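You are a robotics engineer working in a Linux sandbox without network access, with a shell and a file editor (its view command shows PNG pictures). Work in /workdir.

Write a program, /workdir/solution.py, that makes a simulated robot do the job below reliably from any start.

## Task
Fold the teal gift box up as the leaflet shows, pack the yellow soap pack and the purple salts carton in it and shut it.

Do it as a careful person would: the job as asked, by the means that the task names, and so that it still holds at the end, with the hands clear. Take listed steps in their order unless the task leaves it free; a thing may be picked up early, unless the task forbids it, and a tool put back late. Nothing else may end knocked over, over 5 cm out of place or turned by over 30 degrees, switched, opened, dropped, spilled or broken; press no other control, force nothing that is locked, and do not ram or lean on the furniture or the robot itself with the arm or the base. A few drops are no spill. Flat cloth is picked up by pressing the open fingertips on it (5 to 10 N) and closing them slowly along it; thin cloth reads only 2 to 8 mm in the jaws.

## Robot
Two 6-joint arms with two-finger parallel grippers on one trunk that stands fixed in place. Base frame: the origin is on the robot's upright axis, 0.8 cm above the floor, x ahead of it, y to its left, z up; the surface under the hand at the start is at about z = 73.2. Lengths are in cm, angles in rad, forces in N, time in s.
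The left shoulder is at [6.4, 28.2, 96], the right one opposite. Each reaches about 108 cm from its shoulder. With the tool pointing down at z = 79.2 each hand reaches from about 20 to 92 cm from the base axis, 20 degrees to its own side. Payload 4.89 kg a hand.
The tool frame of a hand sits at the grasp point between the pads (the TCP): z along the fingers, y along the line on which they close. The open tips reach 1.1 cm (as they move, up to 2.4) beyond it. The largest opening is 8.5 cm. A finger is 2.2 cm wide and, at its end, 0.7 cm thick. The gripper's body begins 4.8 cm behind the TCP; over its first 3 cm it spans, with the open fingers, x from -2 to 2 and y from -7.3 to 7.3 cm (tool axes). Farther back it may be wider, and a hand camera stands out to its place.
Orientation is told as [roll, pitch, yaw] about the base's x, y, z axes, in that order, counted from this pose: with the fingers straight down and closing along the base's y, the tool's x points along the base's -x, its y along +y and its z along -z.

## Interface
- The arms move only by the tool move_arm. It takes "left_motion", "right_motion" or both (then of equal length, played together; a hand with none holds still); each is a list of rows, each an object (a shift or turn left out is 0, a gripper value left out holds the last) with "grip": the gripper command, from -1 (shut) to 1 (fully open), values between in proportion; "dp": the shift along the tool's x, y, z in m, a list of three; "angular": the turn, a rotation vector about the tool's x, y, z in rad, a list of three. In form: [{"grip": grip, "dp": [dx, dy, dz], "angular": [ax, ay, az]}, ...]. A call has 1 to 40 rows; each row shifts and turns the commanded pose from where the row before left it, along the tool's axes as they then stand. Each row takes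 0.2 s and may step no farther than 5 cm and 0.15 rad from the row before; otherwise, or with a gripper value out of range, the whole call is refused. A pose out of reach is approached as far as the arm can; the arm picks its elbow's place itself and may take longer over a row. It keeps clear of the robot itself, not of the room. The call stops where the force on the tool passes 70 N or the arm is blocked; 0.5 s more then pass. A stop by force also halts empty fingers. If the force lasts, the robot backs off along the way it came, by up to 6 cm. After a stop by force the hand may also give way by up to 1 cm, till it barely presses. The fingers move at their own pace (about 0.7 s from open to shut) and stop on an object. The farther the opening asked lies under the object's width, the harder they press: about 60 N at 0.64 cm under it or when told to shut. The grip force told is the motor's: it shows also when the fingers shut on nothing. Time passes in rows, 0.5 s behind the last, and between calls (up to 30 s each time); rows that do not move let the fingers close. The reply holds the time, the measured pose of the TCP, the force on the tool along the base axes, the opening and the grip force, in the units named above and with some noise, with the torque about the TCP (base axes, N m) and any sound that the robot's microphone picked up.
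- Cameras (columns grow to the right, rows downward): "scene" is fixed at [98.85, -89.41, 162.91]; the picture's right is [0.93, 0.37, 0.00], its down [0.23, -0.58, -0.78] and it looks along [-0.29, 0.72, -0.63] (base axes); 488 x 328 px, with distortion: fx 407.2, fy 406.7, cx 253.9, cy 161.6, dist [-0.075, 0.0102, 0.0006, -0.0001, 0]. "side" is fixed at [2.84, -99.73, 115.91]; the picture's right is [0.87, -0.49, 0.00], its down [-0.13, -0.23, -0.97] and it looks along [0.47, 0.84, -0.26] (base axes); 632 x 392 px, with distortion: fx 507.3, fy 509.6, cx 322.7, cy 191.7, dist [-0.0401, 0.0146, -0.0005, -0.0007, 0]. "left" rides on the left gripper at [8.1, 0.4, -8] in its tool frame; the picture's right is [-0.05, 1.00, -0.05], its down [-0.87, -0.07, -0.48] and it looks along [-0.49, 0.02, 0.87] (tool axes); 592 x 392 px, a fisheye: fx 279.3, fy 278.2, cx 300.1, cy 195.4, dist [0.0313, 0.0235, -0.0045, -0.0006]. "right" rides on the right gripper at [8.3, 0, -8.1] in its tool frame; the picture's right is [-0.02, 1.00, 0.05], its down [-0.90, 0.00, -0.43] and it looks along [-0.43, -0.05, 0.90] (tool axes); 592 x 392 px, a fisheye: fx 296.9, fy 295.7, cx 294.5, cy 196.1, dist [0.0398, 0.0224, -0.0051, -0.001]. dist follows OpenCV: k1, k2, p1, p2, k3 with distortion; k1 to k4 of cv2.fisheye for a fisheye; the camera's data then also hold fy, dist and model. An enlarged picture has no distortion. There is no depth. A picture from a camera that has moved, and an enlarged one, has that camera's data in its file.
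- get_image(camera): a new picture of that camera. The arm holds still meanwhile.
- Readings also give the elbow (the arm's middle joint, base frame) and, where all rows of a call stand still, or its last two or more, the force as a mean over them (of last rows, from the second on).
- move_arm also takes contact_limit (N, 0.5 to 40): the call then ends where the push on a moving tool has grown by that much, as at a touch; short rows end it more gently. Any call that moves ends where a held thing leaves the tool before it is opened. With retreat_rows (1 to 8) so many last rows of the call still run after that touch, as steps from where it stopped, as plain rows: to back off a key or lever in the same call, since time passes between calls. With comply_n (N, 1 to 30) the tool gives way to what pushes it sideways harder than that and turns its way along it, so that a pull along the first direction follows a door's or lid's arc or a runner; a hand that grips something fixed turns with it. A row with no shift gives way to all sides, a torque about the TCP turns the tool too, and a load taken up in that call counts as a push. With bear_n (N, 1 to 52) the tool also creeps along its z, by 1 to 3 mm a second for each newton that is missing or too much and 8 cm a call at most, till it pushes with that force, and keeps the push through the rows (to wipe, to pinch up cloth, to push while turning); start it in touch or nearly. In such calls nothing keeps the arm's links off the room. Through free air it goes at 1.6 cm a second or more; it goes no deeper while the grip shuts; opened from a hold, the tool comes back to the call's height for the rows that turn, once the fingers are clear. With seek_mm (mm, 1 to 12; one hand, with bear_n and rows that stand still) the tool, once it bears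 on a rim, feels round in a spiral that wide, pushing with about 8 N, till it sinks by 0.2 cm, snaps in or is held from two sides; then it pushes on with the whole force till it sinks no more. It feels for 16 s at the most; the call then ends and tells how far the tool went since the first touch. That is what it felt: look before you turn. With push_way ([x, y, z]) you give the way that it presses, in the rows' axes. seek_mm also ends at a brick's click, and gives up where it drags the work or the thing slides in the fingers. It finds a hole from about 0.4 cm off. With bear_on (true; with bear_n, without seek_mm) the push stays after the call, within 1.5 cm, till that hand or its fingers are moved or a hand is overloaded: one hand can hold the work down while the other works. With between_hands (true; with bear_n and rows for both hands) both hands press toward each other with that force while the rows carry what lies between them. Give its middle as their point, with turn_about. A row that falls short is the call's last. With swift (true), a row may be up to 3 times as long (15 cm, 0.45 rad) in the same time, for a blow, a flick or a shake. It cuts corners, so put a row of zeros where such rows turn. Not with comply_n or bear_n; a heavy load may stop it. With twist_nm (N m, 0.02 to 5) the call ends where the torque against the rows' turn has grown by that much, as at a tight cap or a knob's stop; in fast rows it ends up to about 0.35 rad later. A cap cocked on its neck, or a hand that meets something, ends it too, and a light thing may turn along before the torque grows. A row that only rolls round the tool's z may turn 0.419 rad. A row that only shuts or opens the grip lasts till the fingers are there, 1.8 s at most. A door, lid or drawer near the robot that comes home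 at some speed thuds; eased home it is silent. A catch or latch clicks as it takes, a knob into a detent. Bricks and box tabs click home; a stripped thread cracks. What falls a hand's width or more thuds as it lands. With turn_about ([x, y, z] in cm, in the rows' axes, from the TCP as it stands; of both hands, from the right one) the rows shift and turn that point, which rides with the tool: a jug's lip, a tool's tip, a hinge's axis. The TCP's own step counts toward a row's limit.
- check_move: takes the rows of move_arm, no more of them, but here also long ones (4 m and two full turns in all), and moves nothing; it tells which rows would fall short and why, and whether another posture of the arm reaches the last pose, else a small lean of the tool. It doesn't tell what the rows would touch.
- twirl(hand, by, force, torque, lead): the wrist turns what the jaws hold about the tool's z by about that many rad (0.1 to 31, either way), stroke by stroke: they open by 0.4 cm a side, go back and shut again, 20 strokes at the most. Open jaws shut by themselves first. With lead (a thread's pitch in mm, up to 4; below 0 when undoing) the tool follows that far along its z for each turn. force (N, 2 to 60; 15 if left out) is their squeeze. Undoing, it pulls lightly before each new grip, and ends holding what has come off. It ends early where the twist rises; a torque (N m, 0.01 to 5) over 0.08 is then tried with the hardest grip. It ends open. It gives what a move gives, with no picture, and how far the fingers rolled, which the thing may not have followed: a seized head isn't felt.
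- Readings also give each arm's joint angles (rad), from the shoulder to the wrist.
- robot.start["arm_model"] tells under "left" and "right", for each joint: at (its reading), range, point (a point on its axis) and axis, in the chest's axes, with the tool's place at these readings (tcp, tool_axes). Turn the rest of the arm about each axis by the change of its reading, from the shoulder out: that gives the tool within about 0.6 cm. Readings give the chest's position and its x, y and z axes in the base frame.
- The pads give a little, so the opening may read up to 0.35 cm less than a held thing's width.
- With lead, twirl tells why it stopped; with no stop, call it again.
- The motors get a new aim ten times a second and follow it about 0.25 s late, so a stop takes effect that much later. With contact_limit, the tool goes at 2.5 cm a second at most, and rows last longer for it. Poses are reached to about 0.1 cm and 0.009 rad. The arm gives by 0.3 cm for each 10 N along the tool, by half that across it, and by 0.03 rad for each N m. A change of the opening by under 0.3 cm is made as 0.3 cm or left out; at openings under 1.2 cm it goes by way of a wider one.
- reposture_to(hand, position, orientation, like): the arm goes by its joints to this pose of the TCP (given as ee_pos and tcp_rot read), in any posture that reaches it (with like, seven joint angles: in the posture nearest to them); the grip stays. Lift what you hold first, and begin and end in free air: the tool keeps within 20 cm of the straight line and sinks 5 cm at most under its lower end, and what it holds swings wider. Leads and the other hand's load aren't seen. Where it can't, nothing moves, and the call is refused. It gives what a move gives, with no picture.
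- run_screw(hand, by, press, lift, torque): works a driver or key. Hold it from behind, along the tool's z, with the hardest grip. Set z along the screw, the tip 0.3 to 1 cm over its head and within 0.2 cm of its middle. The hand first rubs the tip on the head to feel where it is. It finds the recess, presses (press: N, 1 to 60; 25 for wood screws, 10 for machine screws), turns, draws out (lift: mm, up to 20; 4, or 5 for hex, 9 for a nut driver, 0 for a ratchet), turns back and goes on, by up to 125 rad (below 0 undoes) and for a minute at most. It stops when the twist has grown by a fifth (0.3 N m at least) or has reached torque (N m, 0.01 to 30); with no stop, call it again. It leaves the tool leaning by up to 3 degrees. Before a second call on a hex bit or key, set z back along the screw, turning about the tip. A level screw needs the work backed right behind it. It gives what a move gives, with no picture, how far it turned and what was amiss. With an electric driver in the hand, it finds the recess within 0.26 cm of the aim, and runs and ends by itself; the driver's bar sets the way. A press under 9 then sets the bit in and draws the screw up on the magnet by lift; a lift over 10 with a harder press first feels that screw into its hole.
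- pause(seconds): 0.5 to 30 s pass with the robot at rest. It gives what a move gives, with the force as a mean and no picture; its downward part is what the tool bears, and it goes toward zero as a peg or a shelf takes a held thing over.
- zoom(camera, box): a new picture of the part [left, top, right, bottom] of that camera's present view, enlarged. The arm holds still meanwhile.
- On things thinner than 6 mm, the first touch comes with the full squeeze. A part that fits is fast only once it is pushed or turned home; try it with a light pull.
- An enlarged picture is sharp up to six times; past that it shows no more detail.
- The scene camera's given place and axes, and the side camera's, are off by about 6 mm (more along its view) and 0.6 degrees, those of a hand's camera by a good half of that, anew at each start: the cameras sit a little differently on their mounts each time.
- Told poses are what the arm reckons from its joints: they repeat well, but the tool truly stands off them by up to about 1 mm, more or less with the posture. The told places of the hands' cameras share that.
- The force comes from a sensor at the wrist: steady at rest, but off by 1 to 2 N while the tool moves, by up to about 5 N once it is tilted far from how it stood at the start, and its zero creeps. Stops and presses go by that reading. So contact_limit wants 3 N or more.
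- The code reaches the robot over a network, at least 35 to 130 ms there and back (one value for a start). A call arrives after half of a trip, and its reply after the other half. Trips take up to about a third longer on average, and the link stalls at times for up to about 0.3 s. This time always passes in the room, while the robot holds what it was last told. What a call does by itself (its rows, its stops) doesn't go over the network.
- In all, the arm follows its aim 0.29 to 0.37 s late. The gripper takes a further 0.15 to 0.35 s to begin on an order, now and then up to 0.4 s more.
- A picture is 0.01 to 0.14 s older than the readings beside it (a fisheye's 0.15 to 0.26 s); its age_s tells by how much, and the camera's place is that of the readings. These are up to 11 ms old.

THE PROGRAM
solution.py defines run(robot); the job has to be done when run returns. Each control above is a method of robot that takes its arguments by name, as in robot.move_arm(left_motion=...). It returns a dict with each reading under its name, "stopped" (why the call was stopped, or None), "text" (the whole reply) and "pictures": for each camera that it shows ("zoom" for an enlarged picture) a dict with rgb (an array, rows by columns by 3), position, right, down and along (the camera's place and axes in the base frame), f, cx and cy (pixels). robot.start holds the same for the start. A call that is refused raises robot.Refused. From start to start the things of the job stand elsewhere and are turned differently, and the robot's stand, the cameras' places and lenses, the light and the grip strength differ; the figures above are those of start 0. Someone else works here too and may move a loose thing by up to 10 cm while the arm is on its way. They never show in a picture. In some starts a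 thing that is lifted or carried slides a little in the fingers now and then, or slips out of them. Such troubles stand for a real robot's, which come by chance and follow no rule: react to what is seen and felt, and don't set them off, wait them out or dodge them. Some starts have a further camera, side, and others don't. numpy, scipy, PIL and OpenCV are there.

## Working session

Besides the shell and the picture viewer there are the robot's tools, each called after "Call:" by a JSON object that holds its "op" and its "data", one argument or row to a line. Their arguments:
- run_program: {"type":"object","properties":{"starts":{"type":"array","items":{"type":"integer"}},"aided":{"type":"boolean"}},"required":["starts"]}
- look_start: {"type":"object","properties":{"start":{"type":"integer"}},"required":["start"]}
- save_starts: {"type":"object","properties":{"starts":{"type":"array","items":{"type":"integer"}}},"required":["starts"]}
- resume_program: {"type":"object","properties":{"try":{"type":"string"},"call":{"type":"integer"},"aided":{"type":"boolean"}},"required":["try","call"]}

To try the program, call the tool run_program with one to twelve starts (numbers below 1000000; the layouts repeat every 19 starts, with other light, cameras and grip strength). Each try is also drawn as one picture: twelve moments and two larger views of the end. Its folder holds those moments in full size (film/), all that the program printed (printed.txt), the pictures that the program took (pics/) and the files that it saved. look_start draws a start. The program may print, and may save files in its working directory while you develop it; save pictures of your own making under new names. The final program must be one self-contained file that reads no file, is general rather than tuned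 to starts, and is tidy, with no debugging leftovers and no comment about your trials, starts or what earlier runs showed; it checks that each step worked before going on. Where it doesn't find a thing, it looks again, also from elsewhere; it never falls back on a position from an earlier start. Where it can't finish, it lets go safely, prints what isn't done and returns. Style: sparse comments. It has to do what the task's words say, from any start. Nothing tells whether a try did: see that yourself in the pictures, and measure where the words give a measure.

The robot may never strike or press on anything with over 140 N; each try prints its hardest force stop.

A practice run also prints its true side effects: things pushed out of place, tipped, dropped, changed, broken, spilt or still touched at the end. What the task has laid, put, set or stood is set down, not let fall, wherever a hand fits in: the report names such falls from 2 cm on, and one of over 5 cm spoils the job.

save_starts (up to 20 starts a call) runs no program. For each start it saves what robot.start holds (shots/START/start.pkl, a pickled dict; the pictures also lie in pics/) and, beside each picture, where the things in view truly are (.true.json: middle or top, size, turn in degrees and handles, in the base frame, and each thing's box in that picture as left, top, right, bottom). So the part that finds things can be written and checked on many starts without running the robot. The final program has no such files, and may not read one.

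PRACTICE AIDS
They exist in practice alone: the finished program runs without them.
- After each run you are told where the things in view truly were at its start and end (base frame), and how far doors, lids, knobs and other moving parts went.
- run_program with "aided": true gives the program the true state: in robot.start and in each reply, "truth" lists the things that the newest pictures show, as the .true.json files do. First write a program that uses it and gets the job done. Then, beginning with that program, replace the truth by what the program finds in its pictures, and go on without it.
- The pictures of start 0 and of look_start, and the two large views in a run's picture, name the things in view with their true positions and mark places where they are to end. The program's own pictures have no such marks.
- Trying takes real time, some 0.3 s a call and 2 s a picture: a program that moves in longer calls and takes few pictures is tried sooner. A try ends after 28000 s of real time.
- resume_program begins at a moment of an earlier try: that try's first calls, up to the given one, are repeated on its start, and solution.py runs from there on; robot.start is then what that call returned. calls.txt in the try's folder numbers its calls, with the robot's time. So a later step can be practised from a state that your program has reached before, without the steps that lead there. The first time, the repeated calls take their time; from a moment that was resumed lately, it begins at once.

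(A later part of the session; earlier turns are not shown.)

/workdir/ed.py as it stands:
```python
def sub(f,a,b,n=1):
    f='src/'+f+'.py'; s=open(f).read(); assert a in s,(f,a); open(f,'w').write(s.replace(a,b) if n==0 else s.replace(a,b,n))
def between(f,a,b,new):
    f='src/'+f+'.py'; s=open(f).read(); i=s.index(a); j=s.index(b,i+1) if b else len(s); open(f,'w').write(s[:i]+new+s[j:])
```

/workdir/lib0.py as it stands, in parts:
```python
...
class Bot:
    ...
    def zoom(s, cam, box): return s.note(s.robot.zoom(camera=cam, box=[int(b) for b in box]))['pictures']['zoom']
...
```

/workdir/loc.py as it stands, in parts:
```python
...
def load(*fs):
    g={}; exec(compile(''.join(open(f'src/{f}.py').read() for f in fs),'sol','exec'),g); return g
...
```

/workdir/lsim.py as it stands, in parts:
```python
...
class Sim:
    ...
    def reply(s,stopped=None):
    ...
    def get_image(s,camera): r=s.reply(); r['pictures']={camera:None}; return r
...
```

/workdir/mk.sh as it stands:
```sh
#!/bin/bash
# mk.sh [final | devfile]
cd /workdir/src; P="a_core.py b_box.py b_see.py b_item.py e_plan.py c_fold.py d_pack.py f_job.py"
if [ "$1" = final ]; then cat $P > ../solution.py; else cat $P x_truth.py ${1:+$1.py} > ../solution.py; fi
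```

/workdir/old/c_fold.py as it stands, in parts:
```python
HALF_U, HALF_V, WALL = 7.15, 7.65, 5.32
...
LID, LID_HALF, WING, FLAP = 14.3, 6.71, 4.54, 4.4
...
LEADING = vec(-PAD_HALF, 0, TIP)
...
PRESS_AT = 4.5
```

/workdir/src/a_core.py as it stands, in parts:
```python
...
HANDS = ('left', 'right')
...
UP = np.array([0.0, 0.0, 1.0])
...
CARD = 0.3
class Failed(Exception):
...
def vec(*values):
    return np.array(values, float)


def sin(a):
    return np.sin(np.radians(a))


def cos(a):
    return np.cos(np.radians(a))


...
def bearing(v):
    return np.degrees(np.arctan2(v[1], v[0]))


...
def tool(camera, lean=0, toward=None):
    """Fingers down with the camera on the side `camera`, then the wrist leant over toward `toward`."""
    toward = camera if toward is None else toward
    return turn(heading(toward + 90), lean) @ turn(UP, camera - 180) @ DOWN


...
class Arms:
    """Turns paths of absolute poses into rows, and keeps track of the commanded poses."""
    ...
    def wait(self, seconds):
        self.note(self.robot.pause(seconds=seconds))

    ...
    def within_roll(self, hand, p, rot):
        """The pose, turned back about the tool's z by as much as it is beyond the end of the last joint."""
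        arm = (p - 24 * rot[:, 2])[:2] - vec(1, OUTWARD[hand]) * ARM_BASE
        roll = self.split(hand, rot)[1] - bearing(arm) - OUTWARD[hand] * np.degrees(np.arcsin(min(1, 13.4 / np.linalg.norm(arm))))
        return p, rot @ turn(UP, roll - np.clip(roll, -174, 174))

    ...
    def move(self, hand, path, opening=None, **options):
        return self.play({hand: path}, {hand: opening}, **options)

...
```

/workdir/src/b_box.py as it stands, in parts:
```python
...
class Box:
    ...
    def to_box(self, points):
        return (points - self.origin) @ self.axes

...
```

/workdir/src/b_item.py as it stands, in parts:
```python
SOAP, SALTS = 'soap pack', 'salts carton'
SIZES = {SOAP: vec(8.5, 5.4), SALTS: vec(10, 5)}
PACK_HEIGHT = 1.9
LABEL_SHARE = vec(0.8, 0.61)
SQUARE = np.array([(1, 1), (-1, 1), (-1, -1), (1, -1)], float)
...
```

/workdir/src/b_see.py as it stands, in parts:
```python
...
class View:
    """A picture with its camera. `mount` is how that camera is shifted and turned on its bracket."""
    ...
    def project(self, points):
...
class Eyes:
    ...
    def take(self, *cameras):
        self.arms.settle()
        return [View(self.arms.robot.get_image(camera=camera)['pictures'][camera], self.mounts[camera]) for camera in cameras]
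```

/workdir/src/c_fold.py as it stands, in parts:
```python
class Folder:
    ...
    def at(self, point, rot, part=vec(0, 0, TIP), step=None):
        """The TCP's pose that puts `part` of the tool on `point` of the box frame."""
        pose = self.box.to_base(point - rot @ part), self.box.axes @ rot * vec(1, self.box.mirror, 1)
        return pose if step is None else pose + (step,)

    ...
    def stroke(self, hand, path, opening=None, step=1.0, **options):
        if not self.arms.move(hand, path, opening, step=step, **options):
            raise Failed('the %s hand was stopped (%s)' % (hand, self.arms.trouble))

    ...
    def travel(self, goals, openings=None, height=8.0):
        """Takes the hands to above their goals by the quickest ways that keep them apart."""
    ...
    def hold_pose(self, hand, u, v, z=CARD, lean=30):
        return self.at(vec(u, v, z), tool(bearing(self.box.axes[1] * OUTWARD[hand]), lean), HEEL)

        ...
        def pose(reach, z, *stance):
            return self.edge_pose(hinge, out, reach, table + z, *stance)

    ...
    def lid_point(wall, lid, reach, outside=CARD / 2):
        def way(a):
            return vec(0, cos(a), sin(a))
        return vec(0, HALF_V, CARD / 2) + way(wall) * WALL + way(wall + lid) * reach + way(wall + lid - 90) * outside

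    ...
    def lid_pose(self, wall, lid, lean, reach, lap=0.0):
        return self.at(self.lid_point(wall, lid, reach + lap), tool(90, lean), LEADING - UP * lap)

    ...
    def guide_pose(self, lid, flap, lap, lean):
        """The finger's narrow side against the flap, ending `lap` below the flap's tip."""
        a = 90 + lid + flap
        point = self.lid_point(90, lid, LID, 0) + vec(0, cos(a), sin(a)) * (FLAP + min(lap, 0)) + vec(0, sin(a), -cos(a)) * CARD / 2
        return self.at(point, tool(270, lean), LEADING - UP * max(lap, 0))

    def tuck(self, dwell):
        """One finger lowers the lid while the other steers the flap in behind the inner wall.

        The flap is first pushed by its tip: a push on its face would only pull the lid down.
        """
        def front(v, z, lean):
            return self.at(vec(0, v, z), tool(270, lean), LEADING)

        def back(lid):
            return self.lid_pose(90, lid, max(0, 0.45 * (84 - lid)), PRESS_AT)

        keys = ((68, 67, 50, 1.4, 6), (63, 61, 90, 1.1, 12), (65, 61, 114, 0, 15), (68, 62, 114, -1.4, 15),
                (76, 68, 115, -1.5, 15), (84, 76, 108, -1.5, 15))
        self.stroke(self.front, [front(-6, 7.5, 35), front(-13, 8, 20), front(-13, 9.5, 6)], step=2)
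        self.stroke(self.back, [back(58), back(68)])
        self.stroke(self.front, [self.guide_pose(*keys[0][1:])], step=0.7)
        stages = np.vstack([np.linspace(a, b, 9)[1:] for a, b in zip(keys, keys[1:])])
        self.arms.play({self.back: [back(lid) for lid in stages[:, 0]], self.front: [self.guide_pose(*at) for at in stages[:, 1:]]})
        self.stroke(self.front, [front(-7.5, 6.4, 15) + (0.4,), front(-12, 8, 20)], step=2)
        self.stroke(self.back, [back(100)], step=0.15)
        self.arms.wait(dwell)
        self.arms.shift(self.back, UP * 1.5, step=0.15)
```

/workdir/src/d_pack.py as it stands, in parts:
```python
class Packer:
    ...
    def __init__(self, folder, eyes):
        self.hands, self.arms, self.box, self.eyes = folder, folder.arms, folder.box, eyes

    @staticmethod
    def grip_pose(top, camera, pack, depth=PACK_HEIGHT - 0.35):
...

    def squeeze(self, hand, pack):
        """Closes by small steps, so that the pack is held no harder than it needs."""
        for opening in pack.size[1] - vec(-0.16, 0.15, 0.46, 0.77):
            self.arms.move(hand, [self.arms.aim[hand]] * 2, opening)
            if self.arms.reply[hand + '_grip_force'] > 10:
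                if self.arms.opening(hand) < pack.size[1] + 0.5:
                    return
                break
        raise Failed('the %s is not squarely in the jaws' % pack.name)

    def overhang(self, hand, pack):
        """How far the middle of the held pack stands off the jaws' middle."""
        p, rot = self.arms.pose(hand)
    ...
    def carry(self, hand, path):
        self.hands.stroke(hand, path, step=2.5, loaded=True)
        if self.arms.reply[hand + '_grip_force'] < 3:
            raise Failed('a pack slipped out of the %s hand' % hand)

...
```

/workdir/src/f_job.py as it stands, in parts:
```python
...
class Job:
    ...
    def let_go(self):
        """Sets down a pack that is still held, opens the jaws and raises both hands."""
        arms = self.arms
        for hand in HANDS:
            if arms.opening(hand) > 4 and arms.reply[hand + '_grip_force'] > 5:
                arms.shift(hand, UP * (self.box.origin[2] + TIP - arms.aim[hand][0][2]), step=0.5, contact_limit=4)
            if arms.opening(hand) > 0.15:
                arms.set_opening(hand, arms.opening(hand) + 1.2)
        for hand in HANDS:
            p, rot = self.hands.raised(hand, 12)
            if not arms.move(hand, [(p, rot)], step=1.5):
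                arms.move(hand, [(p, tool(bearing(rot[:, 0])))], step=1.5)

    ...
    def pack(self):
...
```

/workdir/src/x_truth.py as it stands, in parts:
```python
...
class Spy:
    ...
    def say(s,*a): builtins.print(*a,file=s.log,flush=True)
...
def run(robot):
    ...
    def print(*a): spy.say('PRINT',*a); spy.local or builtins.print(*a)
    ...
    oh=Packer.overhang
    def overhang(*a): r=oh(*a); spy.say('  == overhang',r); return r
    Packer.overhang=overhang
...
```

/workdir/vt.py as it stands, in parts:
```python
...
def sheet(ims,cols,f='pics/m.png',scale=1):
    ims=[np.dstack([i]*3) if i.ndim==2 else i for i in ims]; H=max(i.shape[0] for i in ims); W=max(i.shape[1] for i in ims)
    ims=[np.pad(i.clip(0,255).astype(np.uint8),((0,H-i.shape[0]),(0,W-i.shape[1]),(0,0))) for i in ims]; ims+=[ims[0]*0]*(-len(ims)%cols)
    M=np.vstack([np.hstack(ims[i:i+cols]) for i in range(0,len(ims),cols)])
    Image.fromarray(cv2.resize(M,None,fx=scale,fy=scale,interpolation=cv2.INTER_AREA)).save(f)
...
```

```bash
cd /workdir && for d in runs/03[5-9]* runs/04*; do [ -f $d/log.txt ] && echo "$d: $(grep -E " (squeeze|pick) " $d/log.txt | sed -E 's/.* pick .*/|/; s/.*w=//' | tr '\n' ' ' | sed 's/| |/|/g')"; done | cut -c1-330
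```

```text
runs/035_start0: 
runs/035_start12: | 5.25/0 5.01/3 4.89/21 | 5.37/1 5.04/5 5.04/26 | 5.25/0 5.01/2 4.92/22 5.25/0 5.01/2 4.92/21 
runs/035_start13: | 5.31/0 5.09/3 5.09/28 | 5.25/0 4.99/3 4.93/24 
runs/035_start6: | 5.19/0 4.99/5 4.99/18 
runs/036_start0: 
runs/037_start10: | 5.33/0 5.12/17 | 5.28/0 !! stops so far: 2, the hardest at 80 N 5.12/17 !! stops so far: 2, the hardest at 80 N | 5.25/0 !! stops so far: 2, the hardest at 80 N 4.99/1 !! stops so far: 2, the hardest at 80 N 4.91/15 !! stops so far: 2, the hardest at 80 N 5.15/0 !! stops so far: 2, the hardest at 80 N 4.97/2 
runs/037_start15: | 5.88/0 5.71/22 | 5.25/0 5.0/3 4.91/30 | 5.92/0 5.65/0 5.31/0 5.04/0 | 5.92/0 5.71/9 5.71/45 | 5.25/0 5.0/4 4.91/31 | 5.25/0 5.0/4 4.91/31 5.25/0 5.0/2 4.96/30 
runs/037_start19: 
runs/037_start2: | 5.52/1 5.44/17 | 5.24/0 4.99/2 4.92/26 | 5.52/0 5.44/16 | 5.24/0 4.99/2 4.92/23 5.24/0 4.99/3 4.92/23 
runs/037_start6: | 5.72/0 5.57/5 5.57/19 
runs/038_start19: 
runs/039_start19: 
runs/040_start10: 
runs/041_start1: | 5.92/0 5.61/3 5.61/20 | 5.81/0 5.61/3 5.61/20 | 5.24/0 4.99/2 4.93/17 5.28/0 4.99/4 4.93/18 
runs/041_start19: | 5.92/0 5.81/23 | 5.24/1 4.96/4 4.9/31 5.2/0 4.96/3 4.9/32 
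runs/041_start29: | 5.25/0 5.11/20 | 5.21/0 5.11/18 | 5.25/0 5.0/2 4.97/18 5.21/0 5.0/3 4.97/18 
runs/041_start3: | 5.72/0 5.56/17 | 5.8/0 5.56/30 | 5.24/0 5.0/1 4.88/12 | 5.24/0 5.0/2 4.88/12 5.16/0 4.96/2 4.88/12 
runs/041_start4: | 5.32/0 5.08/19 | 4.96/9 4.72/18 | 5.28/0 5.08/19 | 5.2/0 4.8/0 4.52/0 4.24/0 | 5.12/0 4.84/0 4.72/9 4.64/19 5.16/0 4.88/0 4.68/4 4.6/19 
runs/041_start6: | 5.72/0 5.57/4 5.57/19 | 5.72/0 5.57/5 5.57/19 | 5.19/0 4.99/5 4.95/23 5.19/0 4.99/5 4.95/22 
runs/042_start19: 
runs/043_start19: 
runs/044_start19: 
runs/045_start11: | 5.12/0 4.99/18 | 5.12/0 4.99/19 | 5.33/0 4.99/3 4.97/17 5.33/0 4.99/3 4.97/17 
runs/045_start13: | 5.31/0 5.09/2 5.09/28 | 5.25/0 4.99/3 4.93/24 | 5.31/0 5.09/2 5.09/28 | 5.12/0 4.96/7 4.93/25 5.15/0 4.99/7 4.93/30 
runs/045_start5: | 5.52/0 5.36/18 | 5.2/0 5.0/2 4.96/13 | 5.52/0 5.32/18 | 5.28/0 5.0/3 4.96/13 5.2/0 5.0/2 4.96/13 
runs/045_start7: | 5.81/0 5.71/17 | 5.84/0 5.71/17 | | 5.21/0 5.0/2 4.97/13 5.21/0 5.0/2 4.97/14 
runs/045_start8: | 5.67/0 5.51/6 5.51/30 | 5.25/0 4.99/4 4.91/26 | 5.72/0 5.51/18 | 5.25/0 4.99/3 4.91/25 5.28/0 4.99/2 4.91/25 
runs/045_start9: | 5.24/0 4.96/2 4.89/19 | 5.24/0 5.08/19 | 5.24/0 4.96/5 4.89/20 5.24/0 4.96/6 4.89/21 
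runs/046_start0: | 6.01/0 5.8/16 | 5.24/0 5.0/3 4.89/22 5.24/0 5.0/2 4.91/22 
runs/046_start14: | 5.52/0 5.37/5 5.37/30 | 5.61/0 5.37/2 5.37/29 | 5.19/0 4.99/2 4.93/26 5.19/0 4.99/2 4.93/26 
runs/046_start16: | 5.45/0 5.2/2 5.2/15 | 5.24/0 5.0/2 4.96/14 | 5.45/0 5.2/2 5.2/15 | 5.24/0 5.0/1 4.96/14 5.24/0 5.0/1 4.96/14 
runs/046_start17: | 5.52/0 5.43/17 | 5.19/0 4.95/2 4.8/14 | 5.61/0 5.43/18 | 5.25/0 4.92/1 4.8/12 5.19/0 4.92/1 4.8/12 
runs/046_start18: | 5.25/0 4.97/2 4.73/7 4.47/13 !! heard: crack | 5.12/0 4.99/18 | 5.04/0 4.73/0 4.52/4 4.37/21 5.12/0 4.81/0 4.45/3 4.37/19 
runs/046_start21: | 5.74/0 5.42/1 5.42/26 | 5.24/0 4.99/4 4.96/24 | 5.74/0 5.42/1 5.42/25 | 5.24/0 4.99/3 4.96/24 5.21/0 4.99/5 4.96/24 
runs/046_start4: | 5.24/1 5.12/19 | 5.24/0 5.0/2 4.92/14 | 5.28/0 5.08/18 | 5.2/0 4.96/3 4.88/14 5.24/0 5.0/1 4.88/14 
runs/046_start41: | 5.72/0 5.56/19 | 5.72/0 5.56/18 | 5.21/0 5.0/2 4.91/12 5.21/0 4.97/6 4.91/13 
```

```bash
cd /workdir && python3 - <<'E'
import json,glob
for n in list(range(0,39)):
    th={}
    for f in glob.glob(f'shots/{n}/pics/*.true.json'):
        for t in json.load(open(f))['things']: th[t['name']]=t
    print(n,th.get('yellow soap pack',{}).get('size'),th.get('purple salts carton',{}).get('size'))
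print(th['purple salts carton'])
E
sed -n 20,27p runs/046_start18/calls.txt | cut -c1-250
```

```text
0 [9.1, 5.8, 2.0] [10.0, 5.0, 1.9]
1 [8.8, 5.6, 2.0] [10.0, 5.0, 1.9]
2 [8.6, 5.4, 1.8] [10.0, 5.0, 1.9]
3 [8.7, 5.6, 1.9] [10.0, 5.0, 1.9]
4 [8.0, 5.1, 1.9] [10.0, 5.0, 1.9]
5 [8.4, 5.3, 1.9] [10.0, 5.0, 1.9]
6 [8.7, 5.5, 2.0] [10.0, 5.0, 1.9]
7 [8.9, 5.7, 1.8] [10.0, 5.0, 1.9]
8 [8.7, 5.5, 1.9] [10.0, 5.0, 1.9]
9 [8.0, 5.1, 1.9] [10.0, 5.0, 1.9]
10 [8.1, 5.1, 1.9] [10.0, 5.0, 1.9]
11 [7.9, 5.0, 1.8] [10.0, 5.0, 1.9]
12 [8.0, 5.1, 1.9] [10.0, 5.0, 1.9]
13 [8.0, 5.1, 2.0] [10.0, 5.0, 1.9]
14 [8.4, 5.3, 2.0] [10.0, 5.0, 1.9]
15 [9.0, 5.7, 1.8] [10.0, 5.0, 1.9]
16 [8.2, 5.2, 1.9] [10.0, 5.0, 1.9]
17 [8.6, 5.4, 1.9] [10.0, 5.0, 1.9]
18 [7.9, 5.0, 1.8] [10.0, 5.0, 1.9]
19 [9.1, 5.8, 2.0] [10.0, 5.0, 1.9]
20 [8.8, 5.6, 2.0] [10.0, 5.0, 1.9]
21 [8.6, 5.4, 1.8] [10.0, 5.0, 1.9]
22 [8.7, 5.6, 1.9] [10.0, 5.0, 1.9]
23 [8.0, 5.1, 1.9] [10.0, 5.0, 1.9]
24 [8.4, 5.3, 1.9] [10.0, 5.0, 1.9]
25 [8.7, 5.5, 2.0] [10.0, 5.0, 1.9]
26 [8.9, 5.7, 1.8] [10.0, 5.0, 1.9]
27 [8.7, 5.5, 1.9] [10.0, 5.0, 1.9]
28 [8.0, 5.1, 1.9] [10.0, 5.0, 1.9]
29 [8.1, 5.1, 1.9] [10.0, 5.0, 1.9]
30 [7.9, 5.0, 1.8] [10.0, 5.0, 1.9]
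31 [8.0, 5.1, 1.9] [10.0, 5.0, 1.9]
32 [8.0, 5.1, 2.0] [10.0, 5.0, 1.9]
33 [8.4, 5.3, 2.0] [10.0, 5.0, 1.9]
34 [9.0, 5.7, 1.8] [10.0, 5.0, 1.9]
35 [8.2, 5.2, 1.9] [10.0, 5.0, 1.9]
36 [8.6, 5.4, 1.9] [10.0, 5.0, 1.9]
37 [7.9, 5.0, 1.8] [10.0, 5.0, 1.9]
38 [9.1, 5.8, 2.0] [10.0, 5.0, 1.9]
{'name': 'purple salts carton', 'centre': [58.9, 42.5, 74.2], 'size': [10.0, 5.0, 1.9], 'yaw': -157.0, 'tilt': 0, 'foot_top_z': [73.2, 75.1], 'box': [302, 51, 376, 148]}
20 28.1 s move_arm
21 29.9 s move_arm
22 31.4 s move_arm
23 33.3 s move_arm
24 35.7 s move_arm
25 37.9 s move_arm
26 39.1 s pause
27 39.2 s get_image
```

```bash
cd /workdir && cat rs.py; ls runs/046_start17/film; for d in runs/045_* runs/046_*; do echo "$d: $(grep -E " tuck " $d/log.txt | head -5 | sed -E 's/ (soap|salts)=[^ ]*//g; s/ tuck t=[0-9]*//' | tr '\n' '|')"; done | cut -c1-260
```

```text
"""rs.py TRY N 'code' : dev build that resumes with the snapshot taken at call N"""
import sys,pickle,os,textwrap,base64
r=[r for r in pickle.load(open(f'runs/{sys.argv[1]}/rec.pkl','rb')) if r['n']<=int(sys.argv[2])][-1]
open('src/t_res.py','w').write(f"\ndef dev(spy):\n    import base64\n    s,th=pickle.loads(base64.b64decode({base64.b64encode(pickle.dumps((r['after'],r['truth'])))!r}))\n    spy.th={{**th,**spy.th}}; spy.n={sys.argv[2]}; job=resumed(spy,s); hands=job.hands; arms=job.arms\n"+textwrap.indent(sys.argv[3],'    ')+'\n')
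os.system('./mk.sh t_res'); print('snapshot at',r['n'])
00_0s.png
01_35s.png
02_70s.png
03_90s.png
04_135s.png
05_200s.png
06_286s.png
07_405s.png
08_560s.png
09_658s.png
10_792s.png
11_890s.png
runs/045_start11: 247 lid=47|248 lid=64 box=57.2,-10.0,0|249 fl=51|250 Lbe=89 Rbe=89 F=89 B=86 lid=80 Lw=95 fl=116 box=57.3,-10.5,-1 lF=-0,-1,9 rF=0,1,3|251 F=90 B=87 lid=84 Rw=95 fl=93 box=57.2,-10.4,-1|
runs/045_start13: 269 lid=49|270 lid=66|271|272 B=89 lid=80 fl=105 box=57.8,-6.5,-1 lF=1,2,6|273 lid=82 fl=95|
runs/045_start5: 268 lid=47 box=50.3,11.7,180|269 lid=65 box=50.3,11.8,180|270 fl=53|271 Lbe=89 Rbe=89 B=87 lid=81 fl=116 box=50.4,12.3,-180 lF=0,3,1 rF=-1,-2,9|272 lid=85 fl=92|
runs/045_start7: 264 lid=47 box=58.6,9.8,179|265 lid=65 box=58.6,10.0,179|266 lid=64 fl=55|267 Lbe=89 Rbe=89 F=89 B=87 lid=80 fl=119 box=58.7,10.5,-180 rF=0,-3,9|268 F=90 lid=86 fl=92 box=58.6,10.4,-180|
runs/045_start8: 293 Rw=95|294 lid=65 box=55.0,10.9,-179|295 fl=51|296 B=89 lid=79 fl=115 box=55.1,11.1,-179 rF=-2,-3,8|297 B=88 lid=85 fl=93|
runs/045_start9: 247 box=58.8,-8.2,-1|248 lid=68 box=58.7,-8.2,-1 lF=-1,2,2|249 lid=67|250 lid=80 fl=103 box=58.8,-8.2,-1 lF=-1,3,6|251 lid=81 fl=96|
runs/046_start0: 226|227 lid=66|228|229 B=88 lid=80 fl=106 box=55.9,11.0,-178 rF=2,-2,7|230 Lbe=89 Rbe=89 lid=83 fl=94|
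runs/046_start14: 249 Lbe=87 Rbe=88 B=56 lid=25 box=60.5,-17.6,3|250 lid=22 fl=51 box=60.7,-23.6,3|251 B=48|252 B=44 lid=21 fl=50 box=60.9,-27.1,3|253 rF=4,1,-1|
runs/046_start16: 277|278 lid=66 lF=2,2,2|279|280 lid=80 fl=106 lF=0,2,7 rF=-2,-3,-1|281 lid=82 fl=95|
runs/046_start17: 268 lid=47|269 lid=64|270|271 F=89 lid=60 fl=103 box=51.1,-7.1,-2 lF=-4,10,33|272 Lbe=89 Rbe=89 F=90 B=87 lid=84 fl=41|
runs/046_start18: 251 lid=49|252 lid=66 box=49.8,14.7,-179|253|254 B=89 lid=80 fl=109 box=49.8,14.8,-179 rF=2,-2,8|255 B=90 lid=83 fl=95|
runs/046_start21: 271|272 lid=69|273|274 Lbe=89 Rbe=89 B=87 lid=86 fl=92 box=56.1,-6.4,-1 lF=1,1,3|275 lid=87 fl=91|
runs/046_start4: 268|269 lid=67|270 fl=54|271 lid=80 fl=110 lF=1,2,-3 rF=-2,-3,8|272 lid=84 fl=95|
runs/046_start41: 246 lid=49|247 lid=65 box=59.3,8.9,-180|248|249 Lbe=89 Rbe=89 B=86 lid=80 fl=112 box=59.4,9.5,-179 rF=1,-1,8|250 B=87 lid=84 Rw=93 fl=93 box=59.4,9.4,-179|
```

```bash
cd /workdir && python3 rs.py 046_start17 270 '
def back(lid): return hands.lid_pose(90, lid, max(0, 0.45 * (84 - lid)), PRESS_AT)
keys = ((68, 67, 50, 1.4, 6), (63, 61, 90, 1.1, 12), (65, 61, 114, 0, 15), (68, 62, 114, -1.4, 15), (76, 68, 115, -1.5, 15), (84, 76, 108, -1.5, 15))
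arms.aim[hands.back]=back(68); arms.aim[hands.front]=hands.guide_pose(*keys[0][1:])
def shot():
    for cam in ("scene","side"):
        try: p=spy.get_image(camera=cam)["pictures"][cam]
        except Exception as e: continue
        c=View(p,np.zeros(6)).project(job.box.to_base(vec(0,-2,8))); w=45
        spy.zoom(camera=cam,box=[int(c[0]-w*1.3),int(c[1]-w),int(c[0]+w*1.3),int(c[1]+w)])
    spy.get_image(camera=hands.front); spy.get_image(camera=hands.back)
for i,(a,b) in enumerate(zip(keys,keys[1:])):
    st=np.linspace(a,b,9)[1:]
    for s in (st[:4],st[4:]):
        arms.play({hands.back: [back(l) for l in s[:,0]], hands.front: [hands.guide_pose(*at) for at in s[:,1:]]})
        spy.say("   dev",*[job.box.axes.T@(arms.pose(h)[0]-arms.aim[h][0]) for h in (hands.back,hands.front)], arms.force(hands.front))
    if i in (2,4): shot()
'
```

```text
snapshot at 252
```

Call:
{"op": "resume_program", "data": {
  "try": "046_start17",
  "call": 270,
  "aided": true
}}

```text
start 17: the program ran to its end; ended at 568 s after 22 calls; force stops 0; side effects: gift roll is still touched; gift lid is still touched; gift flap is still touched; picture: runs/047_start17/film.png
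truly, at the start (base frame, cm): teal gift box middle [65.7, 1.5, 74.5], turned 0.0 degrees; yellow soap pack middle [55.1, 37.6, 75.3], turned -71.0 degrees; teal gift box inside top [65.7, 1.7, 74.7], turned 0.0 degrees; purple salts carton middle [57.9, -28.4, 75.3], turned -80.0 degrees; teal gift box left lid wing middle [56.9, 21.9, 74.5], turned to 0.0 degrees (shut 90.0, open 0.0); teal gift box lid middle [65.6, 21.6, 74.5], turned to 0.0 degrees (shut 90.0, open 0.0); teal gift box lid flap middle [65.6, 30.9, 74.5], turned to 0.0 degrees (shut 90.0, open 0.0); teal gift box left back ear middle [55.9, 11.7, 74.5], turned to 0.0 degrees (shut 90.0, open 0.0); teal gift box back wall middle [65.7, 11.8, 74.5], turned to -0.0 degrees (shut 90.0, open 0.0); teal gift box left front ear middle [56.0, -8.8, 74.5], turned to -0.0 degrees (shut 90.0, open 0.0); teal gift box right lid wing middle [74.3, 22.0, 74.5], turned to 0.0 degrees (shut 90.0, open 0.0); teal gift box inner wall middle [65.8, -14.8, 74.5], turned to 0.0 degrees (shut 90.0, open 0.0); teal gift box wall top middle [65.8, -11.8, 74.5], turned to -0.0 degrees (shut 90.0, open 0.0); teal gift box front wall middle [65.8, -8.8, 74.5], turned to -0.0 degrees (shut 90.0, open 0.0); teal gift box right back ear middle [75.5, 11.8, 74.5], turned to 0.0 degrees (shut 90.0, open 0.0); teal gift box left side middle [55.9, 1.4, 74.5], turned to -0.0 degrees (shut 90.0, open 0.0)
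truly, at the end (base frame, cm): teal gift box middle [51.2, -7.2, 74.5], turned -2.0 degrees; yellow soap pack middle [51.2, -9.7, 75.6], turned -2.0 degrees; purple salts carton middle [51.3, -4.0, 75.6], turned -2.0 degrees; teal gift box wall top middle [50.9, -14.5, 79.9], turned to 89.1 degrees (shut 90.0, open 0.0); teal gift box lid flap middle [51.0, -12.6, 84.6], turned to 105.0 degrees (shut 90.0, open 0.0); teal gift box lid middle [51.2, -5.9, 83.3], turned to 60.8 degrees (shut 90.0, open 0.0); teal gift box front wall middle [50.9, -14.9, 77.2], turned to 89.4 degrees (shut 90.0, open 0.0); teal gift box back wall middle [51.4, 0.4, 77.2], turned to 90.5 degrees (shut 90.0, open 0.0); teal gift box left lid wing middle [44.6, -6.9, 81.7], turned to 94.9 degrees (shut 90.0, open 0.0); teal gift box right lid wing middle [57.6, -7.3, 81.7], turned to 95.7 degrees (shut 90.0, open 0.0); teal gift box left back ear middle [47.1, 0.3, 77.2], turned to 90.0 degrees (shut 90.0, open 0.0); teal gift box right back ear middle [55.6, 0.0, 77.2], turned to 90.0 degrees (shut 90.0, open 0.0); teal gift box left side middle [44.0, -7.0, 77.2], turned to 89.2 degrees (shut 90.0, open 0.0); teal gift box right side middle [58.3, -7.4, 77.2], turned to 89.2 degrees (shut 90.0, open 0.0); gift box leaflet middle [90.6, 11.5, 87.7], turned -85.0 degrees; yellow t-shirt middle [83.9, -39.3, 78.2], its own corners (two of the hem, then the upper outer ends) [[92.0, -37.8, 74.9], [85.0, -39.5, 74.9], [78.7, -29.4, 74.9], [90.3, -46.2, 74.9]], the middle of its top edge [75.3, -37.5, 75.1], 20% lying open
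truly, parts that move: teal gift box left lid wing turns from 90 (shut) to 0 (open) degrees: 0 at the start, 0 to 160 on the way, 94.9 at the end; teal gift box lid turns from 90 (shut) to 0 (open) degrees: 0 at the start, -1 to 64.2 on the way, 60.8 at the end; teal gift box lid flap turns from 90 (shut) to 0 (open) degrees: 0 at the start, 0 to 105 on the way, 105 at the end; teal gift box left back ear turns from 90 (shut) to 0 (open) degrees: 0 at the start, -68 to 149.2 on the way, 90 at the end; teal gift box back wall turns from 90 (shut) to 0 (open) degrees: -0 at the start, -1.3 to 90.5 on the way, 90.5 at the end; teal gift box left front ear turns from 90 (shut) to 0 (open) degrees: -0 at the start, -68.1 to 150.1 on the way, 89.6 at the end; teal gift box right lid wing turns from 90 (shut) to 0 (open) degrees: 0 at the start, 0 to 161.4 on the way, 95.7 at the end; teal gift box inner wall turns from 90 (shut) to 0 (open) degrees: 0 at the start, 0 to 127.7 on the way, 90.1 at the end
```

```bash
cd /workdir && sed -E 's/ (soap|salts)=[^ ]*//g' runs/047_start17/log.txt | cut -c1-170; ls runs/047_start17/pics | grep png | tail -14
```

```text
271 dev t=552 Ls=89 Rs=89 Lfe=90 Rfe=90 Lbe=90 Rbe=90 F=90 T=89 I=90 B=90 lid=61 Lw=95 Rw=96 fl=66 box=51.1,-6.6,-1
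   dev [-0.09 -0.02  0.15] [ 0.02 -0.07 -0.06] [ 0.1 -1.3  0.3]
272 dev t=554 lid=57 fl=85 box=51.1,-6.7,-1 lF=-2,4,5
   dev [-0.1   0.04  0.21] [ 0.01 -0.07 -0.05] [-0.4 -2.5 -0.1]
273 dev t=555 lid=55 fl=94 lF=-1,6,8 rF=-1,-4,0
   dev [-0.07  0.1   0.42] [ 0.03 -0.09 -0.04] [-0.7 -3.5  0.1]
274 dev t=557 lid=53 fl=102 box=51.1,-6.8,-1 lF=-4,8,14 rF=2,-3,-1
   dev [-0.03  0.15  0.6 ] [ 0.05 -0.18 -0.14] [ 1.9 -3.4 -1.2]
275 dev t=559 lid=51 fl=103 box=51.1,-6.9,-1 lF=-3,11,19 rF=1,-5,-5
   dev [-0.    0.16  0.82] [-0.01 -0.07 -0.26] [ 0.9 -4.6 -5.2]
276 dev t=560 lid=48 fl=102 box=51.1,-7.1,-2 lF=-3,11,23 rF=0,-5,-6
   dev [0.06 0.17 1.06] [ 0.04 -0.17 -0.24] [ 0.4 -4.8 -5.7]
283 dev t=562 lid=51 fl=103 box=51.1,-7.2,-2 lF=-4,11,26 rF=2,-5,-6
   dev [0.06 0.12 1.17] [ 0.   -0.23 -0.27] [ 2.1 -5.4 -6.4]
284 dev t=564 lid=53 fl=104 lF=-5,11,28 rF=3,-5,-7
   dev [0.05 0.09 1.34] [-0.   -0.2  -0.22] [ 2.9 -5.2 -7.3]
285 dev t=566 lid=58 fl=105 lF=-2,8,29 rF=1,-4,-7
   dev [ 0.07 -0.    1.38] [ 0.   -0.15 -0.26] [ 1.2 -4.4 -7.4]
286 dev t=567 F=89 lid=61 lF=-5,5,32
   dev [ 0.06 -0.08  1.52] [-0.01 -0.04  0.  ] [ 0.8 -1.2  0.8]
322_scene.png
323_zoom.png
324_side.png
325_zoom.png
326_right.png
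327_left.png
332_scene.png
333_zoom.png
334_side.png
335_zoom.png
336_right.png
337_left.png
```

```bash
cd /workdir && python3 - <<'E'
from vt import *
d='runs/047_start17/pics/'
ims=[np.array(Image.open(d+f+'.png').convert('RGB').resize((480,350))) for f in ('323_zoom','325_zoom','326_right','333_zoom','335_zoom','336_right')]
sheet(ims,3)
E
```

```text
(no output)
```

View /workdir/pics/m.png

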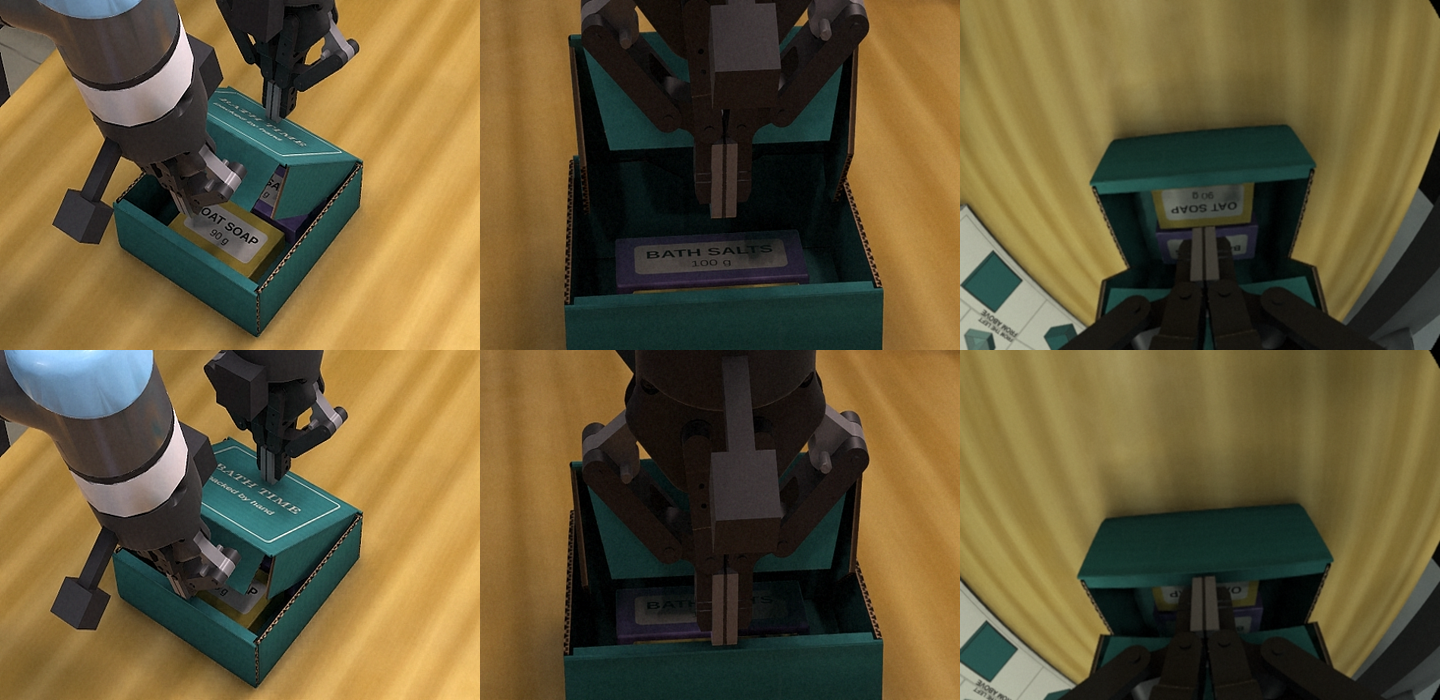

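```bash
cd /workdir
cp src/c_fold.py old/c_fold_046.py; python3 - <<'E'
from ed import *
between('c_fold',"        keys = ((68, 67, 50, 1.4, 6)","        stages = np.vstack([np.linspace(a, b, 9)","""        keys = ((68, 66.5, 50, 1.3, 3), (63, 62, 90, 1.3, 3), (65, 63, 116, 1.3, 3), (73, 64, 115, 1, 4),
                (78, 70, 112, -0.6, 15), (84, 76, 108, -1.7, 15))
        self.stroke(self.front, [front(v, z, 35) for v, z in ((-6.2, 7.1), (-8.3, 5.6), (-8.3, 4.8), (-7.85, 4.6))], step=0.7)
        self.stroke(self.back, [back(58), back(68)])
        self.stroke(self.front, [front(-12, 5.5, 25), front(-11.5, 7.7, 3), self.guide_pose(*keys[0][1:]) + (0.7,)], step=2)
""")
sub('d_pack',"""        self.hands, self.arms, self.box, self.eyes = folder, folder.arms, folder.box, eyes
""","""        self.hands, self.arms, self.box, self.eyes = folder, folder.arms, folder.box, eyes
        self.grips = {}
""")
between('d_pack',"    def squeeze","    def overhang",'''    def squeeze(self, hand, pack):
        """Closes by small steps, so that the pack is held no harder than it needs, and no narrower than before."""
        for opening in self.grips.get(pack.name, pack.size[1]) - vec(0, 0.31, 0.62):
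            self.arms.move(hand, [self.arms.aim[hand]] * 2, opening)
            if self.arms.reply[hand + '_grip_force'] > GRIP_FORCES[pack.name]:
                if self.arms.opening(hand) > pack.size[1] + 0.5:
                    break
                self.grips[pack.name] = opening
                return
        raise Failed('the %s is not squarely in the jaws' % pack.name)

''')
sub('d_pack',"_grip_force'] < 3:","_grip_force'] < 2:")
sub('f_job',"_grip_force'] > 5:","_grip_force'] > 2:")
sub('b_item',"PACK_HEIGHT = 1.9\n","GRIP_FORCES = {SOAP: 10, SALTS: 5}\nPACK_HEIGHT = 1.9\n")
E
cat > tk.txt <<'E'
def back(lid): return hands.lid_pose(90, lid, max(0, 0.45 * (84 - lid)), PRESS_AT)
arms.aim[hands.back]=hands.lid_pose(90, 50, 32 - 50 / 3, PRESS_AT)
held=hands.hold_pose(hands.front, 0, -HALF_V + 0.15, z=WALL + CARD, lean=35); arms.aim[hands.front]=arms.within_roll(hands.front,held[0]-UP*(0.1+12/22),held[1])
play=Arms.play
def staged(self,paths,*a,**k):
    if len(paths)==2 and sys._getframe(1).f_code.co_name=='tuck':
        n=len(paths[hands.back])
        for i in range(0,n,4):
            play(self,{h:p[i:i+4] for h,p in paths.items()},*a,**k)
            f=job.box.to_box(arms.pose(hands.front)[0]+arms.pose(hands.front)[1]@LEADING); B,l,fl=map(spy.ang,('back wall','lid','lid flap'))
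            T=hands.lid_point(B,l,LID,0)+vec(0,cos(B+l+fl),sin(B+l+fl))*FLAP
            spy.say('      lap %.1f psi %.0f'%(T[2]-f[2],B+l+fl-270))
        return True
    return play(self,paths,*a,**k)
Arms.play=staged
hands.tuck(10)
hands.travel({hand: hands.at(vec(-11, -14 if hand == hands.front else 14, 22), tool(180, 25)) for hand in HANDS}, height=22); arms.wait(6); job.eyes.take(*HANDS); arms.wait(0.5)
E
cat > tk2.txt <<'E'
P=vec(40,-35,job.box.origin[2]+22); p=spy.get_image(camera='side')['pictures']['side']; d=P-p['position']
hands.travel({'right':(P,tool(bearing(d)+90,14,bearing(d)))},height=14); arms.wait(1)
c=View(p,np.zeros(6)).project(P+UP*3); w=45
spy.zoom(camera='side',box=[int(c[0]-w*1.3),int(c[1]-w),int(c[0]+w*1.3),int(c[1]+w)])
E
python3 rs.py 046_start17 267 "$(cat tk.txt tk2.txt)"
```

```text
snapshot at 252
```

Call:
{"op": "resume_program", "data": {
  "try": "046_start17",
  "call": 267,
  "aided": true
}}

```text
start 17: the program ran to its end; ended at 602 s after 27 calls; force stops 0; side effects: none; picture: runs/048_start17/film.png
truly, at the start (base frame, cm): teal gift box middle [65.7, 1.5, 74.5], turned 0.0 degrees; yellow soap pack middle [55.1, 37.6, 75.3], turned -71.0 degrees; teal gift box inside top [65.7, 1.7, 74.7], turned 0.0 degrees; purple salts carton middle [57.9, -28.4, 75.3], turned -80.0 degrees; teal gift box left lid wing middle [56.9, 21.9, 74.5], turned to 0.0 degrees (shut 90.0, open 0.0); teal gift box lid middle [65.6, 21.6, 74.5], turned to 0.0 degrees (shut 90.0, open 0.0); teal gift box lid flap middle [65.6, 30.9, 74.5], turned to 0.0 degrees (shut 90.0, open 0.0); teal gift box left back ear middle [55.9, 11.7, 74.5], turned to 0.0 degrees (shut 90.0, open 0.0); teal gift box back wall middle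 [65.7, 11.8, 74.5], turned to -0.0 degrees (shut 90.0, open 0.0); teal gift box left front ear middle [56.0, -8.8, 74.5], turned to -0.0 degrees (shut 90.0, open 0.0); teal gift box right lid wing middle [74.3, 22.0, 74.5], turned to 0.0 degrees (shut 90.0, open 0.0); teal gift box inner wall middle [65.8, -14.8, 74.5], turned to 0.0 degrees (shut 90.0, open 0.0); teal gift box wall top middle [65.8, -11.8, 74.5], turned to -0.0 degrees (shut 90.0, open 0.0); teal gift box front wall middle [65.8, -8.8, 74.5], turned to -0.0 degrees (shut 90.0, open 0.0); teal gift box right back ear middle [75.5, 11.8, 74.5], turned to 0.0 degrees (shut 90.0, open 0.0); teal gift box left side middle [55.9, 1.4, 74.5], turned to -0.0 degrees (shut 90.0, open 0.0)
truly, at the end (base frame, cm): teal gift box inside top [51.1, -6.5, 74.7], turned -1.0 degrees; teal gift box left back ear middle [47.0, 0.7, 77.2], turned to 89.5 degrees (shut 90.0, open 0.0); teal gift box back wall middle [51.2, 1.1, 77.2], turned to 87.8 degrees (shut 90.0, open 0.0); teal gift box left lid wing middle [44.6, -6.1, 77.5], turned to 94.6 degrees (shut 90.0, open 0.0); teal gift box left side middle [43.9, -6.6, 77.2], turned to 89.7 degrees (shut 90.0, open 0.0); teal gift box lid middle [51.1, -6.0, 79.5], turned to 94.8 degrees (shut 90.0, open 0.0); teal gift box wall top middle [51.0, -14.0, 79.9], turned to 89.1 degrees (shut 90.0, open 0.0); teal gift box front wall middle [51.0, -14.4, 77.2], turned to 89.5 degrees (shut 90.0, open 0.0); teal gift box inner wall middle [51.0, -13.7, 77.2], turned to 90.1 degrees (shut 90.0, open 0.0); teal gift box right side middle [58.3, -6.8, 77.2], turned to 89.7 degrees (shut 90.0, open 0.0)
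truly, parts that move: teal gift box left lid wing turns from 90 (shut) to 0 (open) degrees: 0 at the start, 0 to 160 on the way, 94.6 at the end; teal gift box lid turns from 90 (shut) to 0 (open) degrees: 0 at the start, -1 to 94.8 on the way, 94.8 at the end; teal gift box lid flap turns from 90 (shut) to 0 (open) degrees: 0 at the start, 0 to 115.9 on the way, 84.9 at the end; teal gift box left back ear turns from 90 (shut) to 0 (open) degrees: 0 at the start, -68 to 149.2 on the way, 89.5 at the end; teal gift box back wall turns from 90 (shut) to 0 (open) degrees: -0 at the start, -1.3 to 90.5 on the way, 87.8 at the end; teal gift box left front ear turns from 90 (shut) to 0 (open) degrees: -0 at the start, -68.1 to 150.1 on the way, 89.6 at the end; teal gift box right lid wing turns from 90 (shut) to 0 (open) degrees: 0 at the start, 0 to 161.4 on the way, 95.4 at the end; teal gift box inner wall turns from 90 (shut) to 0 (open) degrees: 0 at the start, 0 to 127.7 on the way, 90.1 at the end
```

```bash
cd /workdir && cat > tl.sh <<'E'
#!/bin/bash
d=$(ls -d runs/* | tail -1); sed -E 's/ (soap|salts|Lbe|Rbe|F)=[^ ]*//g; s/ t=[0-9]*//' $d/log.txt | cut -c1-150 | awk '/^   /{printf "%s",$0;next}{printf "\n%s",$0}'; echo
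E
chmod +x tl.sh; ./tl.sh; ls runs/048_start17/pics | tail -2
```

```text
268 staged Ls=89 Rs=89 Lfe=90 Rfe=90 T=89 I=90 B=90 lid=46 Lw=95 Rw=96 fl=49 box=51.1,-6.6,-1
269 staged lid=64
270 staged
271 staged lid=62 fl=69 lF=-2,2,1      lap 1.8 psi -49
272 staged lid=59 fl=89      lap 1.9 psi -32
273 staged lid=60 fl=102 lF=-3,3,3      lap 1.9 psi -18
274 staged fl=114 lF=-2,2,4      lap 2.0 psi -6
275 staged fl=115 box=51.1,-6.7,-1 lF=-1,5,9      lap 1.9 psi -4
276 staged lid=62 fl=116 lF=-3,6,14 rF=0,-4,0      lap 1.4 psi -2
277 staged lid=69 lF=-1,1,7      lap -0.2 psi 5
278 staged lid=72 fl=114 lF=-2,2,6      lap -1.0 psi 5
279 staged B=89 lid=76 fl=111 lF=-1,2,6      lap -1.5 psi 6
280 staged lid=78 fl=108 lF=0,3,7      lap -1.9 psi 5
281 staged B=88 lid=83 fl=94
282 staged Ls=90 Rs=90 lid=95 fl=85 lF=-2,1,11
283 tuck lF=-2,1,10
284 staged Rw=95
285 staged
286 dev
287 settle
290 dev
292 staged
293 dev
340_zoom.json
340_zoom.png
```

View /workdir/runs/048_start17/pics/340_zoom.png

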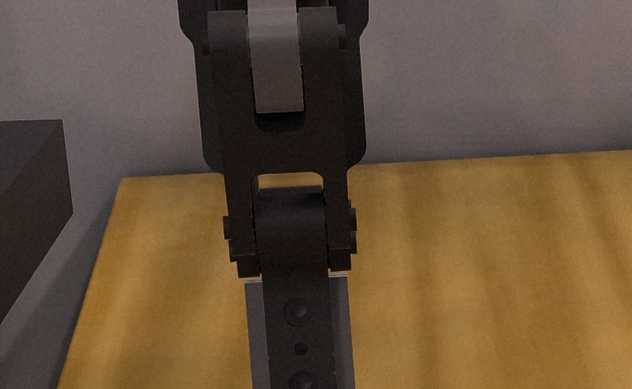

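```bash
cd /workdir && python3 rs.py 046_start14 248 "$(cat tk.txt)"
```

```text
snapshot at 233
```

Call:
{"op": "resume_program", "data": {
  "try": "046_start14",
  "call": 248,
  "aided": true
}}

```text
start 14: the program ran to its end; ended at 572 s after 23 calls; force stops 0; side effects: none; picture: runs/049_start14/film.png
truly, at the start (base frame, cm): teal gift box middle [69.7, 3.9, 74.6], turned 49.0 degrees; yellow soap pack middle [70.4, -29.0, 75.4], turned 150.0 degrees; teal gift box inside top [69.6, 4.0, 74.7], turned 49.0 degrees; purple salts carton middle [71.3, 39.5, 75.4], turned -20.0 degrees; teal gift box right lid wing middle [59.8, 23.8, 74.6], turned to 0.0 degrees (shut 90.0, open 0.0); teal gift box left side middle [63.3, -3.6, 74.6], turned to -0.0 degrees (shut 90.0, open 0.0); teal gift box right back ear middle [68.3, 18.0, 74.6], turned to 0.0 degrees (shut 90.0, open 0.0); teal gift box left front ear middle [71.1, -10.2, 74.6], turned to -0.0 degrees (shut 90.0, open 0.0); teal gift box left back ear middle [55.5, 3.1, 74.6], turned to 0.0 degrees (shut 90.0, open 0.0); teal gift box lid middle [54.4, 17.0, 74.6], turned to 0.0 degrees (shut 90.0, open 0.0); teal gift box back wall middle [61.9, 10.6, 74.6], turned to -0.0 degrees (shut 90.0, open 0.0); teal gift box lid flap middle [47.3, 23.0, 74.6], turned to 0.0 degrees (shut 90.0, open 0.0); teal gift box right side middle [76.1, 11.4, 74.6], turned to -0.0 degrees (shut 90.0, open 0.0); teal gift box front wall middle [77.6, -2.8, 74.6], turned to -0.0 degrees (shut 90.0, open 0.0); teal gift box left lid wing middle [48.5, 10.6, 74.6], turned to 0.0 degrees (shut 90.0, open 0.0); towel middle [87.5, 48.1, 77.0], its own corners [[88.1, 38.8, 74.7], [93.7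, 47.6, 74.7], [92.8, 59.4, 74.7], [82.2, 40.4, 77.7]], 20% lying open
truly, at the end (base frame, cm): teal gift box middle [60.4, -20.3, 74.6], turned 3.0 degrees; yellow soap pack middle [60.4, -22.6, 75.7], turned -177.0 degrees; teal gift box inside top [60.4, -20.1, 74.7], turned 3.0 degrees; purple salts carton middle [60.1, -17.0, 75.7], turned 3.0 degrees; teal gift box lid flap middle [59.5, -3.4, 93.1], turned to 49.6 degrees (shut 90.0, open 0.0); teal gift box left lid wing middle [53.2, -7.7, 85.8], turned to 94.8 degrees (shut 90.0, open 0.0); teal gift box lid middle [59.6, -5.7, 84.7], turned to 20.5 degrees (shut 90.0, open 0.0); teal gift box left side middle [53.2, -20.7, 77.2], turned to 89.2 degrees (shut 90.0, open 0.0); teal gift box wall top middle [60.7, -27.7, 79.9], turned to 88.3 degrees (shut 90.0, open 0.0); teal gift box left front ear middle [56.5, -27.9, 77.3], turned to 89.6 degrees (shut 90.0, open 0.0); teal gift box left back ear middle [55.7, -13.1, 77.3], turned to 87.1 degrees (shut 90.0, open 0.0); teal gift box inner wall middle [60.7, -27.3, 77.3], turned to 90.9 degrees (shut 90.0, open 0.0); teal gift box front wall middle [60.8, -28.0, 77.2], turned to 89.5 degrees (shut 90.0, open 0.0); teal gift box right lid wing middle [66.2, -7.0, 85.8], turned to 95.6 degrees (shut 90.0, open 0.0); teal gift box right front ear middle [65.0, -27.4, 77.3], turned to 89.6 degrees (shut 90.0, open 0.0); teal gift box back wall middle [59.9, -10.7, 76.4], turned to 43.5 degrees (shut 90.0, open 0.0)
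truly, parts that move: teal gift box right lid wing turns from 90 (shut) to 0 (open) degrees: 0 at the start, 0 to 161.3 on the way, 95.6 at the end; teal gift box left side turns from 90 (shut) to 0 (open) degrees: -0 at the start, -0 to 157.7 on the way, 89.2 at the end; teal gift box right back ear turns from 90 (shut) to 0 (open) degrees: 0 at the start, -69.6 to 149.4 on the way, 87.6 at the end; teal gift box left front ear turns from 90 (shut) to 0 (open) degrees: -0 at the start, -67.8 to 152.4 on the way, 89.6 at the end; teal gift box left back ear turns from 90 (shut) to 0 (open) degrees: 0 at the start, -67.8 to 149.2 on the way, 87.1 at the end; teal gift box lid turns from 90 (shut) to 0 (open) degrees: 0 at the start, -0.3 to 47.6 on the way, 20.5 at the end; teal gift box back wall turns from 90 (shut) to 0 (open) degrees: -0 at the start, -1 to 90.5 on the way, 43.5 at the end; teal gift box lid flap turns from 90 (shut) to 0 (open) degrees: 0 at the start, 0 to 96.2 on the way, 49.6 at the end
```

```bash
cd /workdir && ./tl.sh;  python3 rs.py 046_start41 245 "$(cat tk.txt)"
```

```text
249 staged Ls=89 Rs=89 Lfe=90 Rfe=90 T=88 I=91 B=87 lid=30 Lw=95 Rw=96 fl=50 box=60.2,-10.8,3 TILT1 TILT1 TILT1 rF=-2,-0,52
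250 staged B=90 lid=45 box=60.2,-10.8,3 lF=1,3,4
251 staged B=65 lid=27 box=60.3,-17.5,3
252 staged B=64 box=60.3,-17.6,3      lap 14.6 psi -130
253 staged B=63      lap 15.0 psi -131
254 staged box=60.3,-17.7,3      lap 15.5 psi -131
255 staged lid=26 box=60.3,-17.9,3      lap 15.8 psi -131
256 staged box=60.3,-18.3,3      lap 15.8 psi -131
257 staged box=60.3,-18.9,3      lap 15.8 psi -131
258 staged box=60.3,-19.1,3 rF=3,1,-1      lap 15.6 psi -132
259 staged B=62 box=60.3,-19.5,3      lap 15.6 psi -132
260 staged box=60.3,-19.9,3 rF=3,1,-1      lap 15.7 psi -132
261 staged B=63 box=60.4,-20.1,3 rF=3,2,-0      lap 15.9 psi -132
262 staged B=62 box=60.4,-20.2,3 rF=4,2,-1
263 staged box=60.4,-20.3,3
264 tuck rF=4,2,-1
265 staged
266 staged B=44 lid=20
267 dev
268 settle
271 dev
snapshot at 230
```

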